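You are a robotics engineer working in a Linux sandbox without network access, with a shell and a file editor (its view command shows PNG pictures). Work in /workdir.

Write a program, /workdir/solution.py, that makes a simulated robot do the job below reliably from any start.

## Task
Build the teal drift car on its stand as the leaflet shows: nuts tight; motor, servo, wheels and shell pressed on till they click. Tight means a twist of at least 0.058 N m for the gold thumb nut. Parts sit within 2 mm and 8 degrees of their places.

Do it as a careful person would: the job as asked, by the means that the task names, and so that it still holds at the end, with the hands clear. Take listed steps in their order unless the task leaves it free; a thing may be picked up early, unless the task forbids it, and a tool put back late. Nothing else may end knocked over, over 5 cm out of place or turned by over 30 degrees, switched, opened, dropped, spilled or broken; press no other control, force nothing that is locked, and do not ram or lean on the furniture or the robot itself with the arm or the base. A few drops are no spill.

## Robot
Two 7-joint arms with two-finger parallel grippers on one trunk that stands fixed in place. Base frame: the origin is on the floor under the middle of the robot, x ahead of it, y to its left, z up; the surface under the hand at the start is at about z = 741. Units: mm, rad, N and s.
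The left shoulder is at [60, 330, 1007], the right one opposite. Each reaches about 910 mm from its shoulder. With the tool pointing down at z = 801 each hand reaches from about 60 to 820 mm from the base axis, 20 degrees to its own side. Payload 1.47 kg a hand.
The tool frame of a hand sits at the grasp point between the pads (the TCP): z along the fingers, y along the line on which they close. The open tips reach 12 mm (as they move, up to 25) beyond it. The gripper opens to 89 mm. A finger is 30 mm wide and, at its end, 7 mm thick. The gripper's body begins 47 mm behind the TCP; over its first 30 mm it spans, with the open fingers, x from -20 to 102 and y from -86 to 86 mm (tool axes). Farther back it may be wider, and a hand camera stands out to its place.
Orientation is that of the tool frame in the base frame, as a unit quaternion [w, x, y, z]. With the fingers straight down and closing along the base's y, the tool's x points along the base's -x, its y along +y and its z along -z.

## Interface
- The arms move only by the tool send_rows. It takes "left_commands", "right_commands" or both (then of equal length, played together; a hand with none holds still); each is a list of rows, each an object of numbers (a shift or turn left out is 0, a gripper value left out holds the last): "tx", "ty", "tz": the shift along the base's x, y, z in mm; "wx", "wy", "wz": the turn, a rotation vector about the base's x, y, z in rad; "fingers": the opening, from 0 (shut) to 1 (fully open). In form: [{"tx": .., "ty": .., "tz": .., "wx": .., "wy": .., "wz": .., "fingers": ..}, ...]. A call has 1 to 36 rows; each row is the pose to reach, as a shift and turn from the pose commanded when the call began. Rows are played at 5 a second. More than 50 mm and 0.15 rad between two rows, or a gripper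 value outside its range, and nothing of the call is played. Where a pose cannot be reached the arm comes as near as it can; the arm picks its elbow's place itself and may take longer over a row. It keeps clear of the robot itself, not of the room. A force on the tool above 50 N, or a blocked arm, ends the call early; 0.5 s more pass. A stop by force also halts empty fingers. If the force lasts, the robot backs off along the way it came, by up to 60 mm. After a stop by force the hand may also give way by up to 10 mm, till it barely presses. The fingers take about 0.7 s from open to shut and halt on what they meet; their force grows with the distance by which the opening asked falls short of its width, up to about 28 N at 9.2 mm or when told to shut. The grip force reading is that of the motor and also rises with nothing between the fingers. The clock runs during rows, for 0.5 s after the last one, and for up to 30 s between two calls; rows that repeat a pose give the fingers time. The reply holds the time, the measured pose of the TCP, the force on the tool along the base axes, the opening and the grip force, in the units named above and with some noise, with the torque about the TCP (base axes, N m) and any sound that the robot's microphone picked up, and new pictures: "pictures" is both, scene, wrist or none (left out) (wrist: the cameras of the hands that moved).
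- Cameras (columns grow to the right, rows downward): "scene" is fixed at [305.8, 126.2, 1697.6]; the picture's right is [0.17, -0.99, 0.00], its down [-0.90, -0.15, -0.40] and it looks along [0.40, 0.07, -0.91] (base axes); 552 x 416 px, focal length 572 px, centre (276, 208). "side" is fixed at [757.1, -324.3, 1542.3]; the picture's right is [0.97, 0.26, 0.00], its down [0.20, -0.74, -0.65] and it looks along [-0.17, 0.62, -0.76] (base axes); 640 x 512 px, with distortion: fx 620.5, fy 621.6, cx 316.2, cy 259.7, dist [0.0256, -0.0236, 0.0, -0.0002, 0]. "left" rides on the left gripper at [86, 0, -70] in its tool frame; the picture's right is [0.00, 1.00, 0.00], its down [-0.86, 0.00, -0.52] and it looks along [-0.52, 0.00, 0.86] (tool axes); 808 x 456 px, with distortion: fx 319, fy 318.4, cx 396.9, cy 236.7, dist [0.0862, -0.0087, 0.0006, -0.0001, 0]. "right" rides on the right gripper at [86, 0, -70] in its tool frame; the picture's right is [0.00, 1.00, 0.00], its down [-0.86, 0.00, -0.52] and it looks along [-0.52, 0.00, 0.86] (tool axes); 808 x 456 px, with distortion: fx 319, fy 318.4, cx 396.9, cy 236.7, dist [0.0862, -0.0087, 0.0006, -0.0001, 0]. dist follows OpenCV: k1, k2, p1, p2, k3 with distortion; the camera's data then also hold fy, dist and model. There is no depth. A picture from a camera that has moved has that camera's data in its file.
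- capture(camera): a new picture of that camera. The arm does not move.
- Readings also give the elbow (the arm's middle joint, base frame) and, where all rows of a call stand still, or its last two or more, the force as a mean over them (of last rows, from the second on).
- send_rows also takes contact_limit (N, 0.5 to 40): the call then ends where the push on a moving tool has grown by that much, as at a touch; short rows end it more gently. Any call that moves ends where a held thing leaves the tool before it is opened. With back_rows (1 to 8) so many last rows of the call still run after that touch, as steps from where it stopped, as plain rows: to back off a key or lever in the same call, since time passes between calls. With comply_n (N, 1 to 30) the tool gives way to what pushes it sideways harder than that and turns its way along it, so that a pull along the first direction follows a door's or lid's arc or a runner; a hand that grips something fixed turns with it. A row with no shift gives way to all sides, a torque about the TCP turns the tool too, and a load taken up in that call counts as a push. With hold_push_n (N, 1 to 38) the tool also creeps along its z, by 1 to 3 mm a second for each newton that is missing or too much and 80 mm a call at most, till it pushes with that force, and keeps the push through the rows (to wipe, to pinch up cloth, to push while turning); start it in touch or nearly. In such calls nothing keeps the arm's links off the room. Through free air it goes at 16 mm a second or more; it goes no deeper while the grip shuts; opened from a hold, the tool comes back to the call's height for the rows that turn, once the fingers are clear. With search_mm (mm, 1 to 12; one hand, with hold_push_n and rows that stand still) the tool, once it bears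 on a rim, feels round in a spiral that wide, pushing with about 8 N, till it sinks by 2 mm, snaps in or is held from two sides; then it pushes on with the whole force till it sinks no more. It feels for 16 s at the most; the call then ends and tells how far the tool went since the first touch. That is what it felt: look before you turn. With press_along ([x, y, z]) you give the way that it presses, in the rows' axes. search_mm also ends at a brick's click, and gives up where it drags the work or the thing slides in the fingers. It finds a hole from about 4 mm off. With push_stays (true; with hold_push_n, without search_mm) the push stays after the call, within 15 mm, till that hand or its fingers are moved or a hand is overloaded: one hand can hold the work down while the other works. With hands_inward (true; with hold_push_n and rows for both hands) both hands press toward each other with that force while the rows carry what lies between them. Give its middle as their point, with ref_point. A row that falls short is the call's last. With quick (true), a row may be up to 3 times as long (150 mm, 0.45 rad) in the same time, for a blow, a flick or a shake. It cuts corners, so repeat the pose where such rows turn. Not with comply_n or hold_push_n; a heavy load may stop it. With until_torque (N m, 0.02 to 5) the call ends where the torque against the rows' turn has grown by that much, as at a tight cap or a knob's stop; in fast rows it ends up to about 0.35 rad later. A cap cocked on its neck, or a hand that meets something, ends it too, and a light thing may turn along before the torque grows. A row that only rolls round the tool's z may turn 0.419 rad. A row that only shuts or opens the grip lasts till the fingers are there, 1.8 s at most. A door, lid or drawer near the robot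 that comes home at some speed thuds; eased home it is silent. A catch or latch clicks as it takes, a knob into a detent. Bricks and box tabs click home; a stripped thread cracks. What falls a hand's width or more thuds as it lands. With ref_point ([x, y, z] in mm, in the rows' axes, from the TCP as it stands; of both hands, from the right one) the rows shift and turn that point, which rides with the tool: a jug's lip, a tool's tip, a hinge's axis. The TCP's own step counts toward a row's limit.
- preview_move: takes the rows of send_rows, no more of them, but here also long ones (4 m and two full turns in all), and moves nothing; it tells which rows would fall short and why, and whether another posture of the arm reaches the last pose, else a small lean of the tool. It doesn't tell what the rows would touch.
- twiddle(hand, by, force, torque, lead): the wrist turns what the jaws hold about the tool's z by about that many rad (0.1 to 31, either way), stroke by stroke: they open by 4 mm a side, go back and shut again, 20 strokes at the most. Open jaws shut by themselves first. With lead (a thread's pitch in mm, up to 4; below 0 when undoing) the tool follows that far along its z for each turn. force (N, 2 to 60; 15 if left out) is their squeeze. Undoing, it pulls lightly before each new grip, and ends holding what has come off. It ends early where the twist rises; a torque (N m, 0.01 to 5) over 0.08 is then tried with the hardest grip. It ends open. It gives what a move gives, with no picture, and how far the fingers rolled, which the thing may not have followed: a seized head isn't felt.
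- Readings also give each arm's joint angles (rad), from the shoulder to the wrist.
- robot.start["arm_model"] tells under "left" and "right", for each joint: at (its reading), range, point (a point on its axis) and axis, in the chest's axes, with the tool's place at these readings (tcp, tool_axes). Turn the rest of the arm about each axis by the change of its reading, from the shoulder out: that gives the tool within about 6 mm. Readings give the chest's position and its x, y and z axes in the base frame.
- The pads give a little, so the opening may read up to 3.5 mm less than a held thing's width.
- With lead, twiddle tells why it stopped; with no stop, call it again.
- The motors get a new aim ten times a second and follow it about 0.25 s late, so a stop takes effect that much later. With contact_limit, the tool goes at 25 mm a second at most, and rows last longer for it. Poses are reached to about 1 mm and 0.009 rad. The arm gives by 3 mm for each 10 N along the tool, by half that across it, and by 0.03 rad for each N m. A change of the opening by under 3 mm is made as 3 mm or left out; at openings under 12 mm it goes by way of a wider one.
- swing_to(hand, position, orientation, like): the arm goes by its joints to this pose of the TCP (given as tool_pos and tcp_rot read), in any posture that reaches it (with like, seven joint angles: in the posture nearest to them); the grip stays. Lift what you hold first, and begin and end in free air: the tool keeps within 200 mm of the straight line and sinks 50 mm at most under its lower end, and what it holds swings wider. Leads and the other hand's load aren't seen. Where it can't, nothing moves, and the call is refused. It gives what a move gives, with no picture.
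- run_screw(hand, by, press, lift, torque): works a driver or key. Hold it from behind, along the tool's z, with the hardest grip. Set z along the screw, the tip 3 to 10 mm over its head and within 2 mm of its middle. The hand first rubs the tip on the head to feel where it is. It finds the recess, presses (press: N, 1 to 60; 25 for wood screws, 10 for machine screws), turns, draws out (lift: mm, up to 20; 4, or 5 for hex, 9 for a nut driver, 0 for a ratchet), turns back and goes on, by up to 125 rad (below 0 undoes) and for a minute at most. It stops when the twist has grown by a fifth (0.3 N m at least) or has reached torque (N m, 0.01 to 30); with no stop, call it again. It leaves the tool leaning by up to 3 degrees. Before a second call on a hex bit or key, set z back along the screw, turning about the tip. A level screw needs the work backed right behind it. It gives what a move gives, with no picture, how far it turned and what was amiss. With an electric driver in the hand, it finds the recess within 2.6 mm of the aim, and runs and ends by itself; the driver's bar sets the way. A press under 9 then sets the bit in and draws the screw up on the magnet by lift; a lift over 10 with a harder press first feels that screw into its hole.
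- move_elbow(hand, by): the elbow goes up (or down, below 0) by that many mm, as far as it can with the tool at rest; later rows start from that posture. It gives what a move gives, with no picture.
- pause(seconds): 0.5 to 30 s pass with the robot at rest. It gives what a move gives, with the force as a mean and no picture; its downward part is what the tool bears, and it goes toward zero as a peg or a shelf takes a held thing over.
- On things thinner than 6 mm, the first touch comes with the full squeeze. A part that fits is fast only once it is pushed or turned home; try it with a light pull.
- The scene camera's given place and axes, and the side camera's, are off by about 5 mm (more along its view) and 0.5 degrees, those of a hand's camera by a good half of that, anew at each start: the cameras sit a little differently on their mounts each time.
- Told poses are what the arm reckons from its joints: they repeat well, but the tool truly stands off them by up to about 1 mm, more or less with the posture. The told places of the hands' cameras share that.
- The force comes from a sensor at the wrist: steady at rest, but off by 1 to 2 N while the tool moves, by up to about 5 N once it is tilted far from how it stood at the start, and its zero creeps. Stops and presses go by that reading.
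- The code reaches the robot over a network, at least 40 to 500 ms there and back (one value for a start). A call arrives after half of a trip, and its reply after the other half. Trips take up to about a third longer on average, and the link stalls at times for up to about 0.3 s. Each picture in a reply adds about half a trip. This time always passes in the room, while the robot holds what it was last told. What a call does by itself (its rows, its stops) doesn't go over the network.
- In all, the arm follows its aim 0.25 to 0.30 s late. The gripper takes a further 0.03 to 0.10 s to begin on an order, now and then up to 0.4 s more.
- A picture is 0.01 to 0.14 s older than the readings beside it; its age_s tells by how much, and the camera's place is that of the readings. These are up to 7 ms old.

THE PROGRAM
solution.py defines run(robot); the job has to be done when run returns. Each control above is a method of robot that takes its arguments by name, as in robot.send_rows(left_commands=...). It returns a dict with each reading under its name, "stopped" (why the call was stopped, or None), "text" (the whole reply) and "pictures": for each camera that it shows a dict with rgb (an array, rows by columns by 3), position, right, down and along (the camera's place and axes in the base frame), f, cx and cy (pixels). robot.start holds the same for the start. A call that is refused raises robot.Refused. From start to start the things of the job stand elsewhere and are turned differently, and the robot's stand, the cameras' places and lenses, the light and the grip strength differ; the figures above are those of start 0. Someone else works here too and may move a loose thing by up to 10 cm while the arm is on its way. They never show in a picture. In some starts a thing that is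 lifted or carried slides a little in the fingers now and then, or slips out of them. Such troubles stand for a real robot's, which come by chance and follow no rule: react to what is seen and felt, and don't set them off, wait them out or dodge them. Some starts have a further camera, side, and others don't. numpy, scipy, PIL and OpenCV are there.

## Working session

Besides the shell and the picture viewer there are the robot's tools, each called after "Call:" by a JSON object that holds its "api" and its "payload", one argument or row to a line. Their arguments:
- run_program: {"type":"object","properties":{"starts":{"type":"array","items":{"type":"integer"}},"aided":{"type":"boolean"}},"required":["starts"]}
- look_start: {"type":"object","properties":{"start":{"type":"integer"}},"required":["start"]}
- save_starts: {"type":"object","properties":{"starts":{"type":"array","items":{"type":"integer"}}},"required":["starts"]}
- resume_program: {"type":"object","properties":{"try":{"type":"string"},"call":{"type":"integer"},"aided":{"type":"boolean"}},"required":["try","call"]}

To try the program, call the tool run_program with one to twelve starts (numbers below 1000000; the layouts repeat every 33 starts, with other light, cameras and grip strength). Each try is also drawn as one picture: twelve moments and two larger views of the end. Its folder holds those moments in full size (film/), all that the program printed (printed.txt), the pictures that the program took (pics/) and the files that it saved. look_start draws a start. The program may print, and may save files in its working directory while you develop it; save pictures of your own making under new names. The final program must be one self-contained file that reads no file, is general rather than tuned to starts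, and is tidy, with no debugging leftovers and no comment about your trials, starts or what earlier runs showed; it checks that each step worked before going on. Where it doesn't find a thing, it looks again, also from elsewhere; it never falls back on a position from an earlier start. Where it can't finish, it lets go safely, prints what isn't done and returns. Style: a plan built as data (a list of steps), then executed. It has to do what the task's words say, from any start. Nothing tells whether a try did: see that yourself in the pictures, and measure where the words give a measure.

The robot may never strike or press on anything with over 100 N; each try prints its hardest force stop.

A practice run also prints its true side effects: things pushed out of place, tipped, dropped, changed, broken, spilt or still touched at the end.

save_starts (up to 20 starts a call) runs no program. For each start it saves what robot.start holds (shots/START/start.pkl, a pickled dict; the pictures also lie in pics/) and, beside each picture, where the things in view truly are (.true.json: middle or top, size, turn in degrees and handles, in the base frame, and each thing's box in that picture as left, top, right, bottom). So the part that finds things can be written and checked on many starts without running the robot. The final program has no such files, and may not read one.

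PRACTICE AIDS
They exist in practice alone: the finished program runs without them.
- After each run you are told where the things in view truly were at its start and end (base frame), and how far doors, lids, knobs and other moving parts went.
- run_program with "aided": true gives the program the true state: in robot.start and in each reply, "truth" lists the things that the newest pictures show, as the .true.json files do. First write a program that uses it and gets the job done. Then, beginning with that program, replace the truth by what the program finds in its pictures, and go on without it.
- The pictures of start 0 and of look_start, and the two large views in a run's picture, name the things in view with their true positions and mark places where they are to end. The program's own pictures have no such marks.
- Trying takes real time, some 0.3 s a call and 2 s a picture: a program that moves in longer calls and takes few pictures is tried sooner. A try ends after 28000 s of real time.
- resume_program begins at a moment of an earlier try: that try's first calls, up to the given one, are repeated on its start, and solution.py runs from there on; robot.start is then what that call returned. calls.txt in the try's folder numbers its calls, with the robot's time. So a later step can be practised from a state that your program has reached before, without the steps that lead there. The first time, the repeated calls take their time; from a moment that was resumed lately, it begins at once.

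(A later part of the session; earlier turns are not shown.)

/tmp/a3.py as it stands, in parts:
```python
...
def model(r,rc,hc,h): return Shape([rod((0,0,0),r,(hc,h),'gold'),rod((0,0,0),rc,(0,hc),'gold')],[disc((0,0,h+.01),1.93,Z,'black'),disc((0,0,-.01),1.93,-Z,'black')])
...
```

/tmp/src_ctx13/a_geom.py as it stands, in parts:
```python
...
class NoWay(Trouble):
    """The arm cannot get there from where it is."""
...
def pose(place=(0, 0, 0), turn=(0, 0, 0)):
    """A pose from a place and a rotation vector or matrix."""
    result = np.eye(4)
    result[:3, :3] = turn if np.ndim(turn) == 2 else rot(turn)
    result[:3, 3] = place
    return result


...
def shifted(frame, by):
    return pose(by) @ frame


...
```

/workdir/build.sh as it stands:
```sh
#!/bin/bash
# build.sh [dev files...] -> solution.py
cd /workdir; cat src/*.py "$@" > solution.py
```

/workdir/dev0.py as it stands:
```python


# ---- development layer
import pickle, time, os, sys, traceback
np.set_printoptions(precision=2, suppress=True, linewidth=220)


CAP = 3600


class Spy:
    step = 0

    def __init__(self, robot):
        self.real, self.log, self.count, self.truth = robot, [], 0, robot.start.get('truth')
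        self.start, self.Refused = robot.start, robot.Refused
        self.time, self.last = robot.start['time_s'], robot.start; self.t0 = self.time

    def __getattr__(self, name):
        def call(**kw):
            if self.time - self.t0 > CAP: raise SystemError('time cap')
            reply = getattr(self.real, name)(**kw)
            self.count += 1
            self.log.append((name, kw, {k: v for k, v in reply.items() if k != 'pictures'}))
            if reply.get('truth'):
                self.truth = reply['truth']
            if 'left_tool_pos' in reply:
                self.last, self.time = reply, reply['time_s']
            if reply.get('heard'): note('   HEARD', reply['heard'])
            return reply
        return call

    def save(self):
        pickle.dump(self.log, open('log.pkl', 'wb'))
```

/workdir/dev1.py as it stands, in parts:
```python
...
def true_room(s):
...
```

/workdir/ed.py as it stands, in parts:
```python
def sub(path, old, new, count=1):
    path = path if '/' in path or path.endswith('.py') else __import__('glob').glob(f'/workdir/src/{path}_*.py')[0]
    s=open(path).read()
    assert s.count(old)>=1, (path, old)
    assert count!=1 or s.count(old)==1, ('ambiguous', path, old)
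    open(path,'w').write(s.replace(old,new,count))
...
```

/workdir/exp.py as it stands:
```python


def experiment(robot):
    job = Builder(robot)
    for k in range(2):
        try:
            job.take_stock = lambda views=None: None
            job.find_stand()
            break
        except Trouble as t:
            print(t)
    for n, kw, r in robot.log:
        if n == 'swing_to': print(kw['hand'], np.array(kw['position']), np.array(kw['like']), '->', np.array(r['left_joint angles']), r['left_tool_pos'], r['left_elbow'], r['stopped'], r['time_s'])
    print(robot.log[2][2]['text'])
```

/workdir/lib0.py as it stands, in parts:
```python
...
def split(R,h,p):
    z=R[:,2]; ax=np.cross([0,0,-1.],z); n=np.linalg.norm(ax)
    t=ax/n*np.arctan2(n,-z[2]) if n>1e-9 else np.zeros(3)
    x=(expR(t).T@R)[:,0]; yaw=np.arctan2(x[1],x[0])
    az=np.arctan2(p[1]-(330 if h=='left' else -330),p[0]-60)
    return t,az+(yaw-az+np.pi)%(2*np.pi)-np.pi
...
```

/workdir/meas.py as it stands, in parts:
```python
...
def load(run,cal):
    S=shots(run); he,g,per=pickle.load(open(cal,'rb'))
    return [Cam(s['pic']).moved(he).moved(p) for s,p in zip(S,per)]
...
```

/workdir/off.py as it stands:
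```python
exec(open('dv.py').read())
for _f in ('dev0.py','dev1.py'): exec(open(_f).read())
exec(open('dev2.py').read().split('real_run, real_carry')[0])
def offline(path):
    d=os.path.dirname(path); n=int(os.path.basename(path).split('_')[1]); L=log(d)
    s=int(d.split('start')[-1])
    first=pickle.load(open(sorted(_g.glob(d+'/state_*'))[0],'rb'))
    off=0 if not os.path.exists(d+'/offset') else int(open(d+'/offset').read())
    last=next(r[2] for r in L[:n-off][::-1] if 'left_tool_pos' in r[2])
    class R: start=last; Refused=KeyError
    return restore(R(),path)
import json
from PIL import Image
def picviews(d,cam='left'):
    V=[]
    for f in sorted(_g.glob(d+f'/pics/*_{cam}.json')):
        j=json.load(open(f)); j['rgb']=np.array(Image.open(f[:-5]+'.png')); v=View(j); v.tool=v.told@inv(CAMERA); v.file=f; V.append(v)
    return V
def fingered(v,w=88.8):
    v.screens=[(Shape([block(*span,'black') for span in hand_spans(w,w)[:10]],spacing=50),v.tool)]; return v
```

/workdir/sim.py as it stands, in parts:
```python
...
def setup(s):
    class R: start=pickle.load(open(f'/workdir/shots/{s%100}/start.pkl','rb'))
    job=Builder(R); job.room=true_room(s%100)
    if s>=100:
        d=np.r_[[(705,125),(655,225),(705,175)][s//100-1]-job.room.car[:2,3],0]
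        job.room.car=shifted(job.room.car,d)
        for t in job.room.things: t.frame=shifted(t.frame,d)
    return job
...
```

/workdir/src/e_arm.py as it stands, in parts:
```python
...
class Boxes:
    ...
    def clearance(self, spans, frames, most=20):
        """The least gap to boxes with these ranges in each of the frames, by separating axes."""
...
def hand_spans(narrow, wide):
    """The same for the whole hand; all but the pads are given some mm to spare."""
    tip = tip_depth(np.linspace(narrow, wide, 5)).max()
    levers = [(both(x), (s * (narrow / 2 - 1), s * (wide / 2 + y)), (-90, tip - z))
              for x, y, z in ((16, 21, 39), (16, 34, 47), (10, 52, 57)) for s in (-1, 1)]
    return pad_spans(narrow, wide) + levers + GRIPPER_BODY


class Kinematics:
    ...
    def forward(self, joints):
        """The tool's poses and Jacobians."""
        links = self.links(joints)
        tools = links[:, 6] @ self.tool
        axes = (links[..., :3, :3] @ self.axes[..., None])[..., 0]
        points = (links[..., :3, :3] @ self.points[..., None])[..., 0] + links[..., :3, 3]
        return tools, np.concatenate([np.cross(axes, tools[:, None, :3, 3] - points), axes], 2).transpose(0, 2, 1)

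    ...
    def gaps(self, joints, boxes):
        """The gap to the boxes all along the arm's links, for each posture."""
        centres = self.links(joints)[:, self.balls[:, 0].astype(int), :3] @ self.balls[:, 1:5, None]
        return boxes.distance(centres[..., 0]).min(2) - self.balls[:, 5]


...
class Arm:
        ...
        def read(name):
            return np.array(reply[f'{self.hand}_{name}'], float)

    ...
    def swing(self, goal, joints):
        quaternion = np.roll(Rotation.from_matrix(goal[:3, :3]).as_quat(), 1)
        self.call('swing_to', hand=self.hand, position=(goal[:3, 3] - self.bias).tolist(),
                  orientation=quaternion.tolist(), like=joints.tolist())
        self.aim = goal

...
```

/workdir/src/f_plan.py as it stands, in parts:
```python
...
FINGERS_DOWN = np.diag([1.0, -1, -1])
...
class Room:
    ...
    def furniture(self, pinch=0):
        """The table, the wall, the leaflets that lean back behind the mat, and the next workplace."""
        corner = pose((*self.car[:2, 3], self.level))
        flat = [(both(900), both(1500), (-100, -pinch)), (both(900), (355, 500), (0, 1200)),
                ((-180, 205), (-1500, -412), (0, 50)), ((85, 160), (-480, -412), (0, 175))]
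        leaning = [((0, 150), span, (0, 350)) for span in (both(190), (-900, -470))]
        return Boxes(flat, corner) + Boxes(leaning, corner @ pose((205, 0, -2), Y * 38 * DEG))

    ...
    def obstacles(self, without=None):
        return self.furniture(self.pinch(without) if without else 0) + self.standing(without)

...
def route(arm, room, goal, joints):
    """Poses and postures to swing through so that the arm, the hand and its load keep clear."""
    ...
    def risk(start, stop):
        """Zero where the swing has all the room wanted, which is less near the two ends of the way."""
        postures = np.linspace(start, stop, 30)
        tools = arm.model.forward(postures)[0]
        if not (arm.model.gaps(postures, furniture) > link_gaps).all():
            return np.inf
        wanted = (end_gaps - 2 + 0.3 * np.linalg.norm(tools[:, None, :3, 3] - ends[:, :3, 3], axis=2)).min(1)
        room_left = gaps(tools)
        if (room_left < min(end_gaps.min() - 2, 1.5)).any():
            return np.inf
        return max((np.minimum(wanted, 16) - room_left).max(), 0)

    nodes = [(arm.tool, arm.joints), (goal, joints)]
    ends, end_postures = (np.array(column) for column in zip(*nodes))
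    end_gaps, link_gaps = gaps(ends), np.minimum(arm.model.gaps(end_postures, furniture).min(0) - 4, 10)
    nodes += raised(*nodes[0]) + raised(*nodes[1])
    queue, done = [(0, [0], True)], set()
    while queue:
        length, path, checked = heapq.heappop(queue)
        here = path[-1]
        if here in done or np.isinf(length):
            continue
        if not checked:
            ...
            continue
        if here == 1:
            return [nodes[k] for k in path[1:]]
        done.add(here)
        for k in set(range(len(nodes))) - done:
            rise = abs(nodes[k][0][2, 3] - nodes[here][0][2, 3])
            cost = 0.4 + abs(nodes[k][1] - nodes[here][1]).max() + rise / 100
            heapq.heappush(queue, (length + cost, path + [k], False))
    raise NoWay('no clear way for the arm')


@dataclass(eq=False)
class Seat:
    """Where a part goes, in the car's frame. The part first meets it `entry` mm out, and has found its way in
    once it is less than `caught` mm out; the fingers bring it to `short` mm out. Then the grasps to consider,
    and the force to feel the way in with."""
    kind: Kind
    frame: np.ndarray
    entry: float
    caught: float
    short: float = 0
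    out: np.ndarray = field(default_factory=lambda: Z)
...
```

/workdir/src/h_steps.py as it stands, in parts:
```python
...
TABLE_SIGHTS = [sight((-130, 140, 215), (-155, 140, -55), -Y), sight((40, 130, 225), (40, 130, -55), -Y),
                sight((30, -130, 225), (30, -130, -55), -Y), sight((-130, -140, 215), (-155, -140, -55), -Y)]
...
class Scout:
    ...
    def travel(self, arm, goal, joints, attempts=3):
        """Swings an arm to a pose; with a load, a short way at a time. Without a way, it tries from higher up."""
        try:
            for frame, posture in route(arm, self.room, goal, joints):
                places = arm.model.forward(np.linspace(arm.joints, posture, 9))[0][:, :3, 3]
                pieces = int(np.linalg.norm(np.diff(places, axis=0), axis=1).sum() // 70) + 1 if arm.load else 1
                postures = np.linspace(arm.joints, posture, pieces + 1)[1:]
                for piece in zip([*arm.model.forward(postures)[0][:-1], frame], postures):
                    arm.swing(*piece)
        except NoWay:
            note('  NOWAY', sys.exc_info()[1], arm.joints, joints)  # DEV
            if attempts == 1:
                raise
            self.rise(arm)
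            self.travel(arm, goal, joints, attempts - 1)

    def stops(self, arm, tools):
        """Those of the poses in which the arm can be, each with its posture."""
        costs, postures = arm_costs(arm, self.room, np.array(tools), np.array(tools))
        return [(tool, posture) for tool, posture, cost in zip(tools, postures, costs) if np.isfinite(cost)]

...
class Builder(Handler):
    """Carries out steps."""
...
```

```bash
cd /workdir; head -5 runs/050_start260/printed.txt; cat runs/050_start260/notes.txt; cat > t_r1.py <<'E'
import sys
exec(open('sim.py').read().split("if __name__")[0])
s=260
class R: start=pickle.load(open(f'shots/{s}/start.pkl','rb'))
job=Builder(R); job.room=true_room(s%33); job.room.things=[]
a=job.left; F=job.room.furniture()
L=pickle.load(open('runs/050_start260/log.pkl','rb'))
n,kw,r=L[2]
print(kw)
J=np.linspace(a.joints,kw['like'],12); g=a.model.gaps(J,F)
for j,gg,t in zip(J,g,a.model.forward(J)[0]): print(j,gg.min().round(1),gg.argmin(),t[:3,3])
q=np.array(r['left_joint angles']); print(q,a.model.gaps(q[None],F).min(), (q-a.joints)/(np.array(kw['like'])-a.joints))
E
python3 t_r1.py
```

```text
stopped (left hand): the arm was blocked (forearm on something outside)
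right [ 330. -540. 1020.] [-0.66 -0.46  0.    2.33  0.    1.28 -0.66] -> [ 1.88  0.57 -2.17  2.02  0.46  1.48  2.72] [462.1, 329.9, 1059.1] [60.9, 189.1, 1269.2] None 3.3
left [465.88 265.29 911.65] [-0.18 -0.38  0.4   2.75  0.16  0.31  0.08] -> [ 0.9  -0.13 -0.85  2.41 -0.02  0.94  1.18] [433.1, 297.3, 870.5] [88.9, 357.0, 1302.0] stopped (left hand): the arm was blocked (forearm on something outside); the commanded pose is now the measured one 6.0
left [480.  181.5 992. ] [ 0.34 -0.1   0.    2.07 -0.    1.16  0.34] -> [ 0.33 -0.1   0.01  2.08  0.    1.16  0.34] [480.0, 181.1, 992.0] [83.1, 322.0, 1304.1] None 7.9
left [ 400.    275.29 1000.  ] [-0.31 -0.49  0.4   2.37  0.2   1.23 -0.02] -> [-0.32 -0.49  0.41  2.37  0.2   1.23 -0.02] [399.7, 275.1, 999.9] [-25.1, 279.9, 1288.1] None 9.6
[18 26s] calibrated left [-1.34  0.52  1.46 -0.53  0.21  0.25] 740.68 1191 6
[18 26s] car [655.78 125.56 795.91] [ 0.15 -0.01  0.05] 0.77
[18 26s] END cpu 9.06 wall 49.70 MB 234
{'hand': 'left', 'position': [465.87755201477404, 265.28694479894267, 911.653704779467], 'orientation': [0.0, 0.9746818049513862, 0.0, 0.22359646485735843], 'like': [-0.18221951829825717, -0.38293907036870145, 0.4, 2.748418226756781, 0.16110143622458134, 0.30948163657802213, 0.08169257545858476]}
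[ 1.88  0.57 -2.17  2.02  0.46  1.48  2.72] 84.9 39 [ 462.1   330.12 1059.6 ]
[ 1.69  0.49 -1.93  2.09  0.44  1.37  2.48] 64.7 39 [467.94 348.43 987.34]
[ 1.51  0.4  -1.7   2.15  0.41  1.26  2.24] 48.6 39 [463.16 355.93 925.62]
[ 1.32  0.31 -1.47  2.22  0.38  1.16  2.  ] 39.9 39 [454.08 352.09 877.96]
[ 1.13  0.22 -1.23  2.29  0.35  1.05  1.76] 38.9 39 [445.91 339.15 846.17]
[ 0.94  0.14 -1.    2.35  0.33  0.95  1.52] 43.9 39 [441.77 320.94 830.34]
[ 0.76  0.05 -0.77  2.42  0.3   0.84  1.28] 34.7 19 [442.5  301.64 828.94]
[ 0.57 -0.04 -0.53  2.48  0.27  0.73  1.04] 21.2 19 [447.11 284.67 839.11]
[ 0.38 -0.12 -0.3   2.55  0.24  0.63  0.8 ] 16.1 19 [453.57 272.14 856.94]
[ 0.19 -0.21 -0.07  2.62  0.22  0.52  0.56] 20.4 19 [459.76 264.83 877.97]
[ 0.01 -0.3   0.17  2.68  0.19  0.42  0.32] 29.8 8 [464.12 262.64 897.61]
[-0.18 -0.38  0.4   2.75  0.16  0.31  0.08] 31.2 3 [465.88 265.29 911.65]
[ 0.9  -0.13 -0.85  2.41 -0.02  0.94  1.18] -1.358544244938912 [0.47 0.73 0.51 0.54 1.6  0.46 0.59]
```

```bash
cd /workdir; cat > t_sw.py <<'E'
import sys
exec(open('sim.py').read().split("if __name__")[0])
job=setup(1); rows=[]; starts=[]
for f in sorted(_g.glob('runs/04[3-7]*/log.pkl')+_g.glob('runs/05*/log.pkl')):
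    L=pickle.load(open(f,'rb')); last=None
    for i,(n,kw,r) in enumerate(L):
        if 'left_tool_pos' not in r: continue
        if n=='swing_to' and last is not None:
            arm=job.left if kw['hand']=='left' else job.right; k=arm.hand+'_joint angles'
            a,b,c=np.array(last[k]),np.array(kw['like']),np.array(r[k])
            P=arm.model.forward(np.linspace(a,b,21))[0][:,:3,3]
            sag=P[[0,-1],2].min()-P[:,2].min(); dev=np.linalg.norm(P-np.linspace(P[0],P[-1],21),axis=1).max()
            rows.append((sag,dev,abs(b-c).max(),abs(a-b).max(),abs(a-b)[:6].max(),r['time_s']-last['time_s'],f.split('/')[1],i+1,arm.hand))
        last=r
A=np.array([r[:6] for r in rows]); print(len(A),np.percentile(A,[50,90,99,100],axis=0))
print('sag');[print(np.array(r[:6]),r[6:]) for r in sorted(rows,key=lambda r:-r[0])[:8]]
print('dev');[print(np.array(r[:6]),r[6:]) for r in sorted(rows,key=lambda r:-r[1])[:8]]
print('miss');[print(np.array(r[:6]),r[6:]) for r in sorted(rows,key=lambda r:-r[2])[:12]]
E
python3 t_sw.py
cat > t_st.py <<'E'
import pickle,glob,numpy as np
np.set_printoptions(precision=2,suppress=True,linewidth=200)
S={}
for f in sorted(glob.glob('runs/*/log.pkl')):
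    try: L=pickle.load(open(f,'rb'))
    except Exception: continue
    s=int(f.split('start')[-1].split('/')[0].split('_')[0])
    r=next((x for x in L if 'left_tool_pos' in x[2]),None)
    if r and r[0]=='swing_to' and r[1]['hand']=='right' and r[2]['time_s']<8: S[s]=np.array(r[2]['left_joint angles'])
pickle.dump(S,open('/tmp/startq.pkl','wb'))
print(len(S))
for s,q in S.items():
    if q[1]>0 or abs(q[0])>1.4: print(s,q)
E
python3 t_st.py
```

```text
4061 [[  0.     1.09   0.01   0.34   0.16   1.6 ]
 [  0.    18.65   0.04   2.43   0.74   3.9 ]
 [  4.76  77.49   0.07   3.95   1.58   6.6 ]
 [ 89.99 343.04   1.25   5.25   3.09  32.2 ]]
sag
[ 89.99 123.37   0.01   2.13   1.79   3.5 ] ('044_start228', 3, 'left')
[ 83.76 166.13   1.25   2.64   2.57   2.7 ] ('050_start260', 3, 'left')
[ 51.97 117.91   0.01   3.38   1.55   4.5 ] ('044_start226', 287, 'left')
[ 49.57 136.94   0.12   3.46   3.06   4.6 ] ('044_start226', 372, 'left')
[ 49.23 137.06   0.09   3.44   3.05   4.8 ] ('045_start232', 22, 'left')
[ 48.77 137.05   0.06   3.48   3.09   4.7 ] ('047_start248', 22, 'left')
[ 48.51 136.98   0.05   3.45   3.05   5.5 ] ('047_start253', 22, 'left')
[43.06 76.55  0.04  4.05  1.48  5.3 ] ('043_start316', 87, 'left')
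dev
[  0.   343.04   0.03   3.1    2.16   4.3 ] ('047_start254', 214, 'right')
[  0.   178.1    0.02   2.68   1.88   5.1 ] ('044_start226', 470, 'left')
[  0.   175.05   0.01   2.71   1.84   5.2 ] ('044_start226', 592, 'left')
[ 83.76 166.13   1.25   2.64   2.57   2.7 ] ('050_start260', 3, 'left')
[  0.   152.7    0.04   2.21   1.15   3.6 ] ('045_start237', 529, 'right')
[  0.   152.55   0.02   2.21   1.15   3.7 ] ('044_start227', 548, 'right')
[  0.   152.47   0.01   2.2    1.14   3.6 ] ('046_start245', 494, 'right')
[  0.   152.35   0.03   2.21   1.15   3.3 ] ('047_start254', 176, 'right')
miss
[ 83.76 166.13   1.25   2.64   2.57   2.7 ] ('050_start260', 3, 'left')
[0.   0.81 0.75 1.77 0.13 2.3 ] ('047_start251', 209, 'left')
[ 0.   28.84  0.24  1.11  1.11  1.9 ] ('044_start226', 330, 'left')
[0.   2.75 0.18 0.22 0.22 1.1 ] ('046_start242', 29, 'left')
[0.   2.77 0.17 0.51 0.4  1.4 ] ('047_start254', 201, 'right')
[ 0.   23.99  0.13  4.23  0.58 13.  ] ('044_start226', 332, 'left')
[ 49.57 136.94   0.12   3.46   3.06   4.6 ] ('044_start226', 372, 'left')
[0.   2.47 0.12 0.24 0.24 1.  ] ('046_start242', 31, 'left')
[ 0.   31.68  0.11  3.77  1.2   5.4 ] ('047_start252', 543, 'left')
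[ 0.   33.48  0.11  0.91  0.79  2.9 ] ('044_start227', 44, 'left')
[ 0.   73.07  0.11  1.33  1.33  3.4 ] ('044_start227', 47, 'left')
[ 0.   33.15  0.11  2.43  0.93  3.6 ] ('044_start226', 54, 'left')
104
0 [-1.92 -1.07  1.02  1.85  0.91  1.88  2.25]
51 [-1.9  -1.4   0.65  2.07  0.85  2.22  1.97]
144 [-1.5  -0.39  1.07  1.85  0.34  1.5   2.65]
203 [-1.46 -0.29  1.09  1.69  0.26  1.59  2.76]
221 [-1.41 -0.49  1.04  1.85  0.42  1.56  2.71]
228 [ 1.48  0.5  -1.79  1.85  0.5   1.43  2.72]
249 [-1.48 -0.44  1.05  1.88  0.38  1.5   2.64]
260 [ 1.88  0.57 -2.17  2.02  0.46  1.48  2.72]
```

Call:
{"api": "save_starts", "payload": {
  "starts": [900,901,902,903,904,905,906,907,908,909,910,911,912,913,914,915,916,917,918,919]
}}

```text
shots/900: start.pkl, pics/000_scene.true.json, pics/000_right.true.json, pics/000_left.true.json, pics/000_side.true.json
shots/901: start.pkl, pics/000_scene.true.json, pics/000_right.true.json, pics/000_left.true.json, pics/000_side.true.json
shots/902: start.pkl, pics/000_scene.true.json, pics/000_right.true.json, pics/000_left.true.json, pics/000_side.true.json
shots/903: start.pkl, pics/000_scene.true.json, pics/000_right.true.json, pics/000_left.true.json, pics/000_side.true.json
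shots/904: start.pkl, pics/000_scene.true.json, pics/000_right.true.json, pics/000_left.true.json, pics/000_side.true.json
shots/905: start.pkl, pics/000_scene.true.json, pics/000_right.true.json, pics/000_left.true.json, pics/000_side.true.json
shots/906: start.pkl, pics/000_scene.true.json, pics/000_right.true.json, pics/000_left.true.json, pics/000_side.true.json
shots/907: start.pkl, pics/000_scene.true.json, pics/000_right.true.json, pics/000_left.true.json, pics/000_side.true.json
shots/908: start.pkl, pics/000_scene.true.json, pics/000_right.true.json, pics/000_left.true.json, pics/000_side.true.json
shots/909: start.pkl, pics/000_scene.true.json, pics/000_right.true.json, pics/000_left.true.json, pics/000_side.true.json
shots/910: start.pkl, pics/000_scene.true.json, pics/000_right.true.json, pics/000_left.true.json, pics/000_side.true.json
shots/911: start.pkl, pics/000_scene.true.json, pics/000_right.true.json, pics/000_left.true.json, pics/000_side.true.json
shots/912: start.pkl, pics/000_scene.true.json, pics/000_right.true.json, pics/000_left.true.json, pics/000_side.true.json
shots/913: start.pkl, pics/000_scene.true.json, pics/000_right.true.json, pics/000_left.true.json, pics/000_side.true.json
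shots/914: start.pkl, pics/000_scene.true.json, pics/000_right.true.json, pics/000_left.true.json, pics/000_side.true.json
shots/915: start.pkl, pics/000_scene.true.json, pics/000_right.true.json, pics/000_left.true.json, pics/000_side.true.json
shots/916: start.pkl, pics/000_scene.true.json, pics/000_right.true.json, pics/000_left.true.json, pics/000_side.true.json
shots/917: start.pkl, pics/000_scene.true.json, pics/000_right.true.json, pics/000_left.true.json, pics/000_side.true.json
shots/918: start.pkl, pics/000_scene.true.json, pics/000_right.true.json, pics/000_left.true.json, pics/000_side.true.json
shots/919: start.pkl, pics/000_scene.true.json, pics/000_right.true.json, pics/000_left.true.json, pics/000_side.true.json
```

```bash
cd /workdir; cp -r src /tmp/src_ctx14; cat ed.py; python3 - <<'E'
exec(open('ed.py').read())
sub('f', '''        if not (arm.model.gaps(postures, furniture) > link_gaps).all():
            return np.inf
''', '''        nearer = (link_gaps - arm.model.gaps(postures, furniture)).max()
        if nearer > 4:
            return np.inf
''')
sub('f', '''        return max((np.minimum(wanted, 16) - room_left).max(), 0)
''', '''        return max((np.minimum(wanted, 16) - room_left).max(), 2 * nearer, 0)
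''')
sub('f', '''np.minimum(arm.model.gaps(end_postures, furniture).min(0) - 4, 10)''', '''np.minimum(arm.model.gaps(end_postures, furniture).min(0), 14)''')
sub('f', '''    raise NoWay('no clear way for the arm')
''', '''    raise NoWay('no clear way for the arm')


def legs(arm, goal, joints):
    """A swing as poses and postures. It is cut into short legs where the hand has a load, and where the tool would
    sink or stray so far that the arm would choose a way of its own."""
    places = arm.model.forward(np.linspace(arm.joints, joints, 13))[0][:, :3, 3]
    sinks = places[[0, -1], 2].min() - places[:, 2].min() > 30
    strays = np.linalg.norm(places - np.linspace(places[0], places[-1], 13), axis=1).max() > 160
    length = np.linalg.norm(np.diff(places, axis=0), axis=1).sum()
    postures = np.linspace(arm.joints, joints, int(length // 70) + 2 if arm.load or sinks or strays else 2)[1:]
    return list(zip([*arm.model.forward(postures)[0][:-1], goal], postures))
''')
sub('h', '''        """Swings an arm to a pose; with a load, a short way at a time. Without a way, it tries from higher up."""
        try:
            for frame, posture in route(arm, self.room, goal, joints):
                places = arm.model.forward(np.linspace(arm.joints, posture, 9))[0][:, :3, 3]
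                pieces = int(np.linalg.norm(np.diff(places, axis=0), axis=1).sum() // 70) + 1 if arm.load else 1
                postures = np.linspace(arm.joints, posture, pieces + 1)[1:]
                for piece in zip([*arm.model.forward(postures)[0][:-1], frame], postures):
                    arm.swing(*piece)
''', '''        """Swings an arm to a pose. Without a way, it tries from higher up."""
        try:
            for stop in route(arm, self.room, goal, joints):
                for leg in legs(arm, *stop):
                    arm.swing(*leg)
''')
E
cat > t_r2.py <<'E'
import sys
exec(open('sim.py').read().split("if __name__")[0])
Q=pickle.load(open('/tmp/startq.pkl','rb')); RQ={}
for d in _g.glob('shots/*/start.pkl'):
    st=pickle.load(open(d,'rb')); s=int(d.split('/')[1]); Q[s]=np.array(st['left_joint angles']); RQ[s]=np.array(st['right_joint angles'])
for s in sorted(RQ):
    if s>=900: print(s,Q[s],RQ[s])
print('right', np.min(list(RQ.values()),0), np.max(list(RQ.values()),0))
def mirror(q):
    q=q.copy(); q[0]-=np.pi*np.sign(q[0]); q[1]*=-1; q[2]-=np.pi*np.sign(q[2]); return q
cases=[(s,q,'') for s,q in Q.items()]+[(s,mirror(q),'m') for s,q in Q.items() if abs(mirror(q)).max()<3.04]
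cases+=[(260,np.array([0.902,-0.129,-0.846,2.414,-0.021,0.935,1.176]),'blocked')]
jobs={}; out=[]; t0=time.time()
for s,q,tag in cases:
    job=jobs.setdefault(s%33,None) or setup(s%33); jobs[s%33]=job; job.room.things=[]
    if not hasattr(job,'car0'): job.car0=job.room.car
    job.room.car=job.car0; F=job.room.furniture(); O=job.room.obstacles(); a=job.left
    g0=a.model.gaps(q[None],F).min()
    if tag=='m' and g0<6: continue
    for dy in (-10,0,10):
        job.room.car=shifted(job.car0,(0,dy,0)); a.joints=q; a.tool=a.model.forward(q[None])[0][0]
        st=job.stops(a,[shifted(TABLE_SIGHTS[0],job.room.car[:3,3])] if tag!='blocked' else [pose((400, job.room.car[1, 3] + 150, 1000),FINGERS_DOWN)])
        try:
            least=99; hand=99; n=0; worst=0
            for stop in route(a,job.room,*st[0]):
                for fr,p in legs(a,*stop):
                    J=np.linspace(a.joints,p,10); T=a.model.forward(J)[0]; least=min(least,a.model.gaps(J,F).min()); hand=min(hand,O.clearance(hand_spans(88.8,88.8),T,99).min())
                    worst=max(worst,T[[0,-1],2,3].min()-T[:,2,3].min()); a.joints=p; n+=1
            out.append((least,g0,hand,n,worst,s,tag,dy))
        except NoWay: print('NOWAY',s,tag,dy,q,round(g0,1))
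print(len(out),time.time()-t0)
f=lambda r:print(np.array(r[:5]),r[5:])
print('least');[f(r) for r in sorted(out)[:12]]
print('hand');[f(r) for r in sorted(out,key=lambda r:r[2])[:5]]
print('sag');[f(r) for r in sorted(out,key=lambda r:-r[4])[:3]]
print('n');[f(r) for r in sorted(out,key=lambda r:-r[3])[:3]]
[f(r) for r in out if r[5] in (228,260)]
E
python3 t_r2.py
```

```text
def sub(path, old, new, count=1):
    path = path if '/' in path or path.endswith('.py') else __import__('glob').glob(f'/workdir/src/{path}_*.py')[0]
    s=open(path).read()
    assert s.count(old)>=1, (path, old)
    assert count!=1 or s.count(old)==1, ('ambiguous', path, old)
    open(path,'w').write(s.replace(old,new,count))
def cut(path, start, stop, new):
    path = path if '/' in path or path.endswith('.py') else __import__('glob').glob(f'/workdir/src/{path}_*.py')[0]
    s=open(path).read(); a=s.index(start); b=s.index(stop,a+1) if stop else len(s)
    open(path,'w').write(s[:a]+new+s[b:])
900 [-1.07 -0.55  0.78  1.89  0.38  1.65  2.81] [ 0.84 -0.15 -0.33  1.96 -0.05  1.32 -2.61]
901 [ 0.22 -0.46  0.02  2.2   0.01  1.4  -2.9 ] [ 0.77 -0.24 -0.1   1.88 -0.02  1.5  -2.47]
902 [ 0.38 -0.34 -0.05  1.9  -0.02  1.58 -2.8 ] [ 0.79 -0.15 -0.28  1.96 -0.04  1.33 -2.62]
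903 [ 0.67 -0.55 -0.33  2.15 -0.17  1.51 -2.75] [ 0.48  0.03  0.13  1.79 -0.    1.33 -2.53]
904 [ 0.16 -0.52  0.02  2.15  0.01  1.51 -2.96] [ 1.26 -0.31 -0.71  1.97 -0.2   1.41 -2.53]
905 [-1.42 -0.42  1.11  1.74  0.37  1.59  2.81] [ 0.51 -0.09  0.02  1.94  0.    1.29 -2.62]
906 [ 0.31 -0.39 -0.02  2.   -0.01  1.53 -2.85] [ 0.73 -0.14 -0.21  1.93 -0.03  1.35 -2.62]
907 [-1.04 -0.25  0.66  1.76  0.15  1.58  2.75] [ 0.25  0.09  0.31  1.49 -0.03  1.57 -2.58]
908 [ 0.41 -0.34 -0.05  2.1  -0.02  1.38 -2.78] [ 1.39 -0.57 -0.83  2.17 -0.41  1.39 -2.42]
909 [-1.26 -0.35  0.84  1.85  0.26  1.53  2.68] [ 0.64 -0.16  0.07  1.96  0.01  1.34 -2.44]
910 [ 0.37 -0.35 -0.03  2.05 -0.01  1.44 -2.8 ] [ 1.43 -0.5  -0.81  1.99 -0.36  1.51 -2.44]
911 [-0.92 -0.62  0.54  2.1   0.3   1.59  2.68] [ 0.43  0.09  0.23  1.68 -0.02  1.38 -2.47]
912 [-1.85 -1.15  0.95  1.81  0.95  2.    2.34] [ 0.63 -0.18  0.06  1.92  0.01  1.41 -2.46]
913 [ 0.29 -0.42 -0.01  2.13 -0.    1.44 -2.86] [ 0.83 -0.15 -0.32  2.   -0.05  1.29 -2.61]
914 [ 0.24 -0.46 -0.01  2.   -0.01  1.6  -2.92] [ 0.64 -0.14  0.07  1.82  0.01  1.46 -2.44]
915 [ 0.26 -0.35 -0.12  2.19 -0.04  1.29 -2.99] [ 0.65 -0.14  0.06  1.9   0.01  1.39 -2.43]
916 [ 0.83 -0.67 -0.45  2.12 -0.27  1.64 -2.69] [ 0.63 -0.15  0.07  1.84  0.01  1.44 -2.44]
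917 [ 0.27 -0.42 -0.    2.04 -0.    1.53 -2.87] [ 0.96 -0.31 -0.28  1.84 -0.08  1.59 -2.46]
918 [ 0.34 -0.38 -0.02  2.09 -0.01  1.43 -2.83] [ 0.98 -0.33 -0.3   1.95 -0.09  1.51 -2.44]
919 [ 0.22 -0.41 -0.04  1.98 -0.02  1.57 -2.97] [ 0.69 -0.21 -0.02  1.81 -0.01  1.54 -2.48]
right [-0.   -0.57 -1.11  1.28 -0.41  1.29 -2.62] [ 1.71  0.26  0.65  2.17  0.01  1.65 -2.42]
NOWAY 51 m -10 [ 1.24  1.4  -2.49  2.07  0.85  2.22  1.97] 130.8
NOWAY 51 m 0 [ 1.24  1.4  -2.49  2.07  0.85  2.22  1.97] 130.8
NOWAY 51 m 10 [ 1.24  1.4  -2.49  2.07  0.85  2.22  1.97] 130.8
NOWAY 191 m -10 [-2.79  0.48 -3.03  2.12  0.05  1.5  -2.69] 6.9
NOWAY 191 m 0 [-2.79  0.48 -3.03  2.12  0.05  1.5  -2.69] 6.9
NOWAY 191 m 10 [-2.79  0.48 -3.03  2.12  0.05  1.5  -2.69] 6.9
NOWAY 217 m -10 [-2.8   0.44 -3.02  1.97  0.05  1.61 -2.68] 12.5
NOWAY 217 m 0 [-2.8   0.44 -3.02  1.97  0.05  1.61 -2.68] 12.5
NOWAY 217 m 10 [-2.8   0.44 -3.02  1.97  0.05  1.61 -2.68] 12.5
NOWAY 234 m -10 [-2.93  0.61 -3.02  2.12  0.07  1.63 -2.82] 8.7
NOWAY 234 m 0 [-2.93  0.61 -3.02  2.12  0.07  1.63 -2.82] 8.7
NOWAY 234 m 10 [-2.93  0.61 -3.02  2.12  0.07  1.63 -2.82] 8.7
NOWAY 242 m -10 [-2.79  0.44 -3.02  2.01  0.05  1.58 -2.68] 12.0
NOWAY 242 m 0 [-2.79  0.44 -3.02  2.01  0.05  1.58 -2.68] 12.0
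NOWAY 242 m 10 [-2.79  0.44 -3.02  2.01  0.05  1.58 -2.68] 12.0
609 29.80565881729126
least
[-1.39 -1.39 71.78  2.    0.  ] (260, 'blocked', -10)
[-1.39 -1.39 71.78  2.    0.  ] (260, 'blocked', 0)
[-1.39 -1.39 71.78  2.    0.  ] (260, 'blocked', 10)
[ 3.57 72.5  13.62  5.    0.33] (26, 'm', 10)
[ 4.2  78.71 31.01  8.    1.24] (192, 'm', 10)
[ 4.3   9.   93.24  7.    0.49] (151, 'm', 10)
[ 4.42 73.15 15.26  8.    0.26] (7, 'm', 10)
[ 4.52 84.97 39.89  7.    0.28] (260, '', 10)
[ 4.57 73.19 29.82  7.    0.35] (32, 'm', 10)
[ 4.68 21.62 77.78  7.    3.32] (38, 'm', 10)
[ 5.25 99.3  33.69  6.    3.72] (232, 'm', 10)
[  5.74 105.    43.09   9.     2.5 ] (254, 'm', 10)
hand
[26.47 26.47 -2.24  2.   14.18] (907, 'm', -10)
[26.47 26.47 -2.24  2.   14.18] (907, 'm', 0)
[26.47 26.47 -2.24  2.   14.18] (907, 'm', 10)
[26.54 26.54 -2.16  2.    0.  ] (907, '', -10)
[26.54 26.54 -2.16  2.    0.  ] (907, '', 0)
sag
[21.62 21.62 99.    2.   26.23] (38, 'm', 0)
[ 9.35  9.35 99.    2.   26.13] (12, 'm', -10)
[ 9.35  9.35 99.    2.   25.82] (12, 'm', 0)
n
[ 55.85 155.    60.5   10.     2.3 ] (200, 'm', -10)
[27.81 84.47 26.75 10.    1.01] (912, 'm', -10)
[19.77 84.47 26.75 10.    1.01] (912, 'm', 0)
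[27.83 71.94 40.78  5.    0.  ] (228, '', -10)
[19.91 71.94 40.78  5.    0.  ] (228, '', 0)
[ 6.06 71.94 32.82  6.    4.77] (228, '', 10)
[27.82 84.97 52.3   6.    1.91] (260, '', -10)
[19.76 84.97 52.3   6.    1.91] (260, '', 0)
[ 4.52 84.97 39.89  7.    0.28] (260, '', 10)
[31.15 72.   41.12  1.    0.  ] (228, 'm', -10)
[19.91 72.   22.19  1.    0.  ] (228, 'm', 0)
[20.34 72.   18.64  1.    0.  ] (228, 'm', 10)
[31.14 82.18 45.8   1.    0.  ] (260, 'm', -10)
[19.76 82.18 22.35  1.    0.  ] (260, 'm', 0)
[20.21 82.18 19.24  1.    0.  ] (260, 'm', 10)
[-1.39 -1.39 71.78  2.    0.  ] (260, 'blocked', -10)
[-1.39 -1.39 71.78  2.    0.  ] (260, 'blocked', 0)
[-1.39 -1.39 71.78  2.    0.  ] (260, 'blocked', 10)
```

```bash
cd /workdir; sed -i 's/    print(robot.log\[2\]\[2\]\[.text.\])/    print([k for k, (_, _, r) in enumerate(robot.log) if "leant" in r.get("text", "")])/' exp.py; ./build.sh dev0.py dev1.py dev2.py exp.py; tail -5 solution.py
```

```text
        except Trouble as t:
            print(t)
    for n, kw, r in robot.log:
        if n == 'swing_to': print(kw['hand'], np.array(kw['position']), np.array(kw['like']), '->', np.array(r['left_joint angles']), r['left_tool_pos'], r['left_elbow'], r['stopped'], r['time_s'])
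    print([k for k, (_, _, r) in enumerate(robot.log) if "leant" in r.get("text", "")])
```

Call:
{"api": "run_program", "payload": {
  "starts": [260,228],
  "aided": true
}}

```text
start 260: the program ran to its end; ended at 24 s after 19 calls; force stops 0; side effects: none; picture: runs/052_start260/film.png
truly, at the start (base frame, mm): green speed controller middle [543.0, 319.0, 747.0], turned -160.0 degrees; yellow battery middle [492.0, 260.0, 747.0], turned -16.0 degrees; pink foam bumper middle [764.0, 173.0, 747.0], turned 118.0 degrees; red top deck middle [743.0, 8.0, 754.0], turned -94.0 degrees; orange kit motor middle [750.0, 373.0, 750.0], turned -95.0 degrees; blue steering servo middle [816.0, 159.0, 749.0], turned -143.0 degrees; gold thumb nut middle [563.0, 151.0, 748.0], turned -36.0 degrees; gold thumb nut middle [733.0, -79.0, 748.0], turned 137.0 degrees; white-spoked kit wheel middle [606.0, 217.0, 758.0], turned 34.0 degrees; white-spoked kit wheel middle [643.0, 242.0, 758.0], turned 34.0 degrees; white-spoked kit wheel middle [627.0, 9.0, 758.0], turned -151.0 degrees; white-spoked kit wheel middle [665.0, 30.0, 758.0], turned -151.0 degrees; teal body shell middle [782.0, -163.0, 764.0], turned 72.0 degrees; wheel rack middle [624.0, 229.0, 746.0], turned -56.0 degrees; kit chassis middle [656.0, 125.0, 810.0], turned -90.0 degrees
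truly, at the end (base frame, mm): green speed controller middle [543.0, 319.0, 747.0], turned -160.0 degrees; yellow battery middle [492.0, 260.0, 747.0], turned -16.0 degrees; pink foam bumper middle [764.0, 173.0, 747.0], turned 118.0 degrees; red top deck middle [743.0, 8.0, 754.0], turned -94.0 degrees; orange kit motor middle [750.0, 373.0, 750.0], turned -95.0 degrees; blue steering servo middle [816.0, 159.0, 749.0], turned -143.0 degrees; gold thumb nut middle [563.0, 151.0, 748.0], turned -36.0 degrees; gold thumb nut middle [733.0, -79.0, 748.0], turned 137.0 degrees; white-spoked kit wheel middle [606.0, 217.0, 758.0], turned 34.0 degrees; white-spoked kit wheel middle [643.0, 242.0, 758.0], turned 34.0 degrees; white-spoked kit wheel middle [627.0, 9.0, 758.0], turned -151.0 degrees; white-spoked kit wheel middle [665.0, 30.0, 758.0], turned -151.0 degrees; teal body shell middle [782.0, -163.0, 764.0], turned 72.0 degrees; kit chassis middle [656.0, 125.0, 810.0], turned -90.0 degrees; wheel rack middle [624.0, 229.0, 746.0], turned -56.0 degrees; wheel rack middle [645.0, 19.0, 746.0], turned -61.0 degrees
right [ 330. -540. 1020.] [-0.66 -0.46  0.    2.33  0.    1.28 -0.66] -> [ 1.88  0.57 -2.17  2.02  0.46  1.48  2.72] [462.0, 330.1, 1059.2] [60.9, 189.1, 1269.2] None 3.2
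left [464.42 355.49 935.  ] [ 1.54  0.41 -1.74  2.14  0.41  1.28  2.28] -> [ 1.52  0.46 -1.74  2.14  0.45  1.3   2.25] [464.5, 355.6, 935.3] [117.9, 212.0, 1274.0] None 4.6
left [448.29 344.26 854.96] [ 1.19  0.25 -1.31  2.26  0.36  1.09  1.84] -> [ 1.17  0.24 -1.28  2.26  0.35  1.09  1.85] [448.0, 343.7, 854.6] [140.1, 272.0, 1288.1] None 5.9
left [441.55 311.19 827.99] [ 0.85  0.09 -0.88  2.39  0.31  0.89  1.4 ] -> [ 0.8   0.09 -0.84  2.39  0.3   0.89  1.41] [441.6, 311.4, 827.9] [130.9, 312.9, 1296.1] None 7.2
left [449.16 279.94 844.41] [ 0.51 -0.06 -0.46  2.51  0.26  0.7   0.96] -> [ 0.5  -0.07 -0.45  2.51  0.26  0.7   0.96] [448.8, 280.0, 844.4] [96.1, 336.9, 1302.1] None 8.6
left [460.64 264.12 881.46] [ 0.16 -0.22 -0.03  2.63  0.21  0.5   0.52] -> [ 0.16 -0.23 -0.02  2.63  0.21  0.51  0.52] [460.4, 263.5, 882.1] [45.9, 334.1, 1304.0] None 9.9
left [465.88 265.29 911.65] [-0.18 -0.38  0.4   2.75  0.16  0.31  0.08] -> [-0.17 -0.38  0.38  2.75  0.15  0.31  0.09] [465.9, 265.8, 911.8] [0.1, 300.1, 1296.8] None 11.2
left [645.74 255.37 917.66] [ 0.12  0.19  0.    2.19 -0.27  0.24  0.36] -> [ 0.09  0.19  0.03  2.18 -0.27  0.24  0.36] [646.1, 254.8, 917.3] [167.2, 319.1, 1285.0] None 12.9
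left [636.27  -5.78 917.75] [ 0.58  0.44  0.    1.77 -0.58  0.54  1.02] -> [ 0.6   0.45 -0.02  1.76 -0.57  0.54  1.01] [636.2, -6.3, 917.6] [204.2, 232.8, 1248.9] None 14.6
left [466.46 -14.79 911.55] [ 0.78  0.1   0.    2.2  -0.58  0.59  1.23] -> [ 0.73  0.1   0.04  2.21 -0.6   0.58  1.24] [466.4, -14.3, 911.5] [118.2, 274.0, 1293.9] None 16.1
left [643.4  114.45 852.11] [ 0.36  0.63  0.    1.5  -0.    1.02  1.93] -> [ 0.37  0.63 -0.02  1.5   0.01  1.02  1.92] [643.3, 114.5, 851.7] [261.0, 253.9, 1213.0] None 18.7
left [643.13 136.95 851.19] [ 0.32  0.6   0.    1.55  0.    1.   -1.25] -> [ 0.3   0.59  0.02  1.55 -0.02  0.99 -1.24] [642.7, 137.1, 851.6] [258.0, 267.2, 1220.2] None 24.0
[]

start 228: the program ran to its end; ended at 29 s after 19 calls; force stops 0; side effects: none; picture: runs/052_start228/film.png
truly, at the start (base frame, mm): green speed controller middle [707.0, -13.0, 747.0], turned 56.0 degrees; yellow battery middle [735.0, 261.0, 747.0], turned -17.0 degrees; pink foam bumper middle [560.0, 269.0, 747.0], turned -5.0 degrees; red top deck middle [621.0, -45.0, 754.0], turned -104.0 degrees; orange kit motor middle [470.0, 222.0, 748.0], turned -120.0 degrees; blue steering servo middle [571.0, 311.0, 749.0], turned 38.0 degrees; gold thumb nut middle [537.0, 233.0, 748.0], turned -37.0 degrees; gold thumb nut middle [699.0, -83.0, 748.0], turned 179.0 degrees; white-spoked kit wheel middle [566.0, 191.0, 758.0], turned -2.0 degrees; white-spoked kit wheel middle [610.0, 190.0, 758.0], turned -2.0 degrees; white-spoked kit wheel middle [611.0, 67.0, 758.0], turned 168.0 degrees; white-spoked kit wheel middle [654.0, 57.0, 758.0], turned 168.0 degrees; teal body shell middle [459.0, 59.0, 763.0], turned -165.0 degrees; wheel rack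 middle [587.0, 190.0, 746.0], turned -92.0 degrees; kit chassis middle [655.0, 125.0, 810.0], turned -90.0 degrees; wheel rack middle [632.0, 62.0, 746.0], turned -102.0 degrees
truly, at the end (base frame, mm): green speed controller middle [707.0, -13.0, 747.0], turned 56.0 degrees; yellow battery middle [735.0, 261.0, 747.0], turned -17.0 degrees; pink foam bumper middle [560.0, 269.0, 747.0], turned -5.0 degrees; red top deck middle [621.0, -45.0, 754.0], turned -104.0 degrees; orange kit motor middle [470.0, 222.0, 748.0], turned -120.0 degrees; blue steering servo middle [571.0, 311.0, 749.0], turned 38.0 degrees; gold thumb nut middle [537.0, 233.0, 748.0], turned -37.0 degrees; gold thumb nut middle [699.0, -83.0, 748.0], turned 179.0 degrees; white-spoked kit wheel middle [566.0, 191.0, 758.0], turned -2.0 degrees; white-spoked kit wheel middle [610.0, 190.0, 758.0], turned -2.0 degrees; white-spoked kit wheel middle [611.0, 67.0, 758.0], turned 168.0 degrees; white-spoked kit wheel middle [654.0, 57.0, 758.0], turned 168.0 degrees; teal body shell middle [459.0, 59.0, 763.0], turned -165.0 degrees; kit chassis middle [655.0, 125.0, 810.0], turned -90.0 degrees; wheel rack middle [587.0, 190.0, 746.0], turned -92.0 degrees; wheel rack middle [632.0, 62.0, 746.0], turned -102.0 degrees
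right [ 330. -540. 1020.] [-0.66 -0.46  0.    2.33 -0.    1.28 -0.66] -> [ 1.48  0.5  -1.79  1.85  0.5   1.43  2.72] [526.7, 342.6, 1041.4] [124.0, 204.0, 1269.2] None 3.8
left [514.89 348.31 951.28] [ 1.26  0.33 -1.43  1.98  0.34  1.27  2.3 ] -> [ 1.25  0.33 -1.42  1.98  0.34  1.26  2.3 ] [515.1, 347.8, 950.9] [141.1, 250.1, 1282.0] None 5.4
left [501.82 320.86 906.79] [ 1.04  0.16 -1.07  2.1   0.18  1.11  1.87] -> [ 0.98  0.15 -1.    2.1   0.17  1.11  1.88] [502.0, 320.5, 907.1] [136.1, 295.9, 1293.1] None 7.0
left [496.3 276.5 907.8] [ 0.83 -0.02 -0.72  2.23  0.02  0.94  1.45] -> [ 1.02 -0.03 -0.91  2.23  0.01  0.94  1.46] [496.3, 276.0, 907.8] [108.1, 329.9, 1300.9] None 8.6
left [492.64 228.14 943.46] [ 0.61 -0.19 -0.36  2.36 -0.13  0.78  1.02] -> [ 0.6  -0.19 -0.35  2.36 -0.13  0.78  1.02] [492.7, 227.8, 943.8] [63.9, 349.1, 1303.9] None 10.3
left [480.  181.5 992. ] [ 0.39 -0.37  0.    2.49 -0.29  0.62  0.6 ] -> [ 0.39 -0.37  0.01  2.48 -0.29  0.62  0.59] [480.2, 181.5, 992.2] [8.1, 350.9, 1299.0] None 11.9
left [483.54 275.36 911.65] [ 0.13 -0.3   0.    2.7  -0.19  0.3   0.3 ] -> [ 0.13 -0.3   0.    2.7  -0.17  0.3   0.27] [483.8, 275.7, 911.7] [25.0, 334.0, 1302.9] None 13.4
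left [663.44 265.26 917.84] [ 0.1   0.23  0.    2.13 -0.22  0.25  0.3 ] -> [ 0.09  0.24  0.01  2.12 -0.22  0.25  0.3 ] [663.6, 265.3, 918.1] [179.0, 318.9, 1280.0] None 15.7
left [653.36   5.23 917.84] [ 0.55  0.47  0.    1.73 -0.55  0.54  0.97] -> [ 0.56  0.47 -0.02  1.72 -0.55  0.54  0.97] [653.5, 5.3, 917.7] [211.8, 234.9, 1244.0] None 18.0
left [483.99  -4.35 911.74] [ 0.74  0.11  0.    2.19 -0.57  0.57  1.18] -> [ 0.7   0.11  0.04  2.19 -0.59  0.56  1.2 ] [483.8, -4.5, 911.4] [124.1, 274.1, 1291.9] None 20.2
left [660.97 123.82 851.72] [ 0.33  0.67  0.    1.42 -0.    1.05  1.9 ] -> [ 0.34  0.68 -0.01  1.42  0.    1.05  1.9 ] [661.2, 124.3, 851.4] [271.9, 256.9, 1202.0] None 22.7
left [661.3  146.12 851.94] [ 0.3   0.65  0.    1.47  0.    1.03 -1.28] -> [ 0.28  0.65  0.02  1.47 -0.01  1.03 -1.27] [660.6, 145.8, 851.8] [270.0, 268.0, 1208.9] None 27.9
[]
```

```bash
cd /workdir; cat > t_r3.py <<'E'
import sys
exec(open('sim.py').read().split("if __name__")[0])
jobs={}; out=[]
for f in sorted(_g.glob('runs/03[5-9]*/log.pkl')+_g.glob('runs/04*/log.pkl')):
    s=int(f.split('start')[-1].split('/')[0].split('_')[0]); L=pickle.load(open(f,'rb'))
    if L[0][0]!='capture': continue
    job=jobs[s%33]=jobs.get(s%33) or setup(s%33); F=job.room.furniture(); a=job.left
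    caps=[i for i,x in enumerate(L) if x[0]=='capture' and x[1]['camera']=='left']
    p=np.array(L[caps[0]-1][1]['position'])-TABLE_SIGHTS[0][:3,3]-job.room.car[:3,3]
    J=np.array([x[2]['left_joint angles'] for x in L[1:caps[5]] if 'left_joint angles' in x[2]])
    g=[a.model.gaps(np.linspace(u,v,8),F).min() for u,v in zip(J,J[1:])]
    out.append((p[0],p[1],a.model.gaps(J[:1],F).min(),g[0],min(g[1:]),s))
A=np.array(out); print(len(A),A.mean(0),A.std(0),A.min(0),A.max(0),sep='\n')
for r in sorted(out,key=lambda r:r[4])[:8]: print(np.array(r))
for r in sorted(out,key=lambda r:r[3])[:5]: print(np.array(r))
E
python3 t_r3.py
```

```text
62
[  1.25   2.68  33.03  21.06  34.03 199.34]
[ 6.26  6.59 31.77 22.   22.97 73.27]
[-12.65 -14.34   6.08   6.08  10.19  36.  ]
[ 15.7   16.07 152.32 123.24 118.14 316.  ]
[  4.83  10.35  71.94   6.83  10.19 228.  ]
[ 15.7    3.57  58.    10.88  10.88 221.  ]
[ -2.19   1.78  34.48  10.92  10.92 252.  ]
[-12.65  12.24  10.08  10.08  19.39 283.  ]
[ -2.54   8.41   7.16   7.16  19.94 225.  ]
[-10.6    0.52  10.04  10.04  19.94 212.  ]
[  6.11   2.23   7.72   7.72  20.2  199.  ]
[ -6.84  -0.02  66.58  20.4   20.4  192.  ]
[  7.28  10.2    6.08   6.08  74.69 196.  ]
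[ 10.33   0.56   6.53   6.53  24.78 241.  ]
[ -0.81   6.68   6.62   6.62  23.09 253.  ]
[  4.83  10.35  71.94   6.83  10.19 228.  ]
[  0.73   7.6    7.     7.    75.73 231.  ]
```

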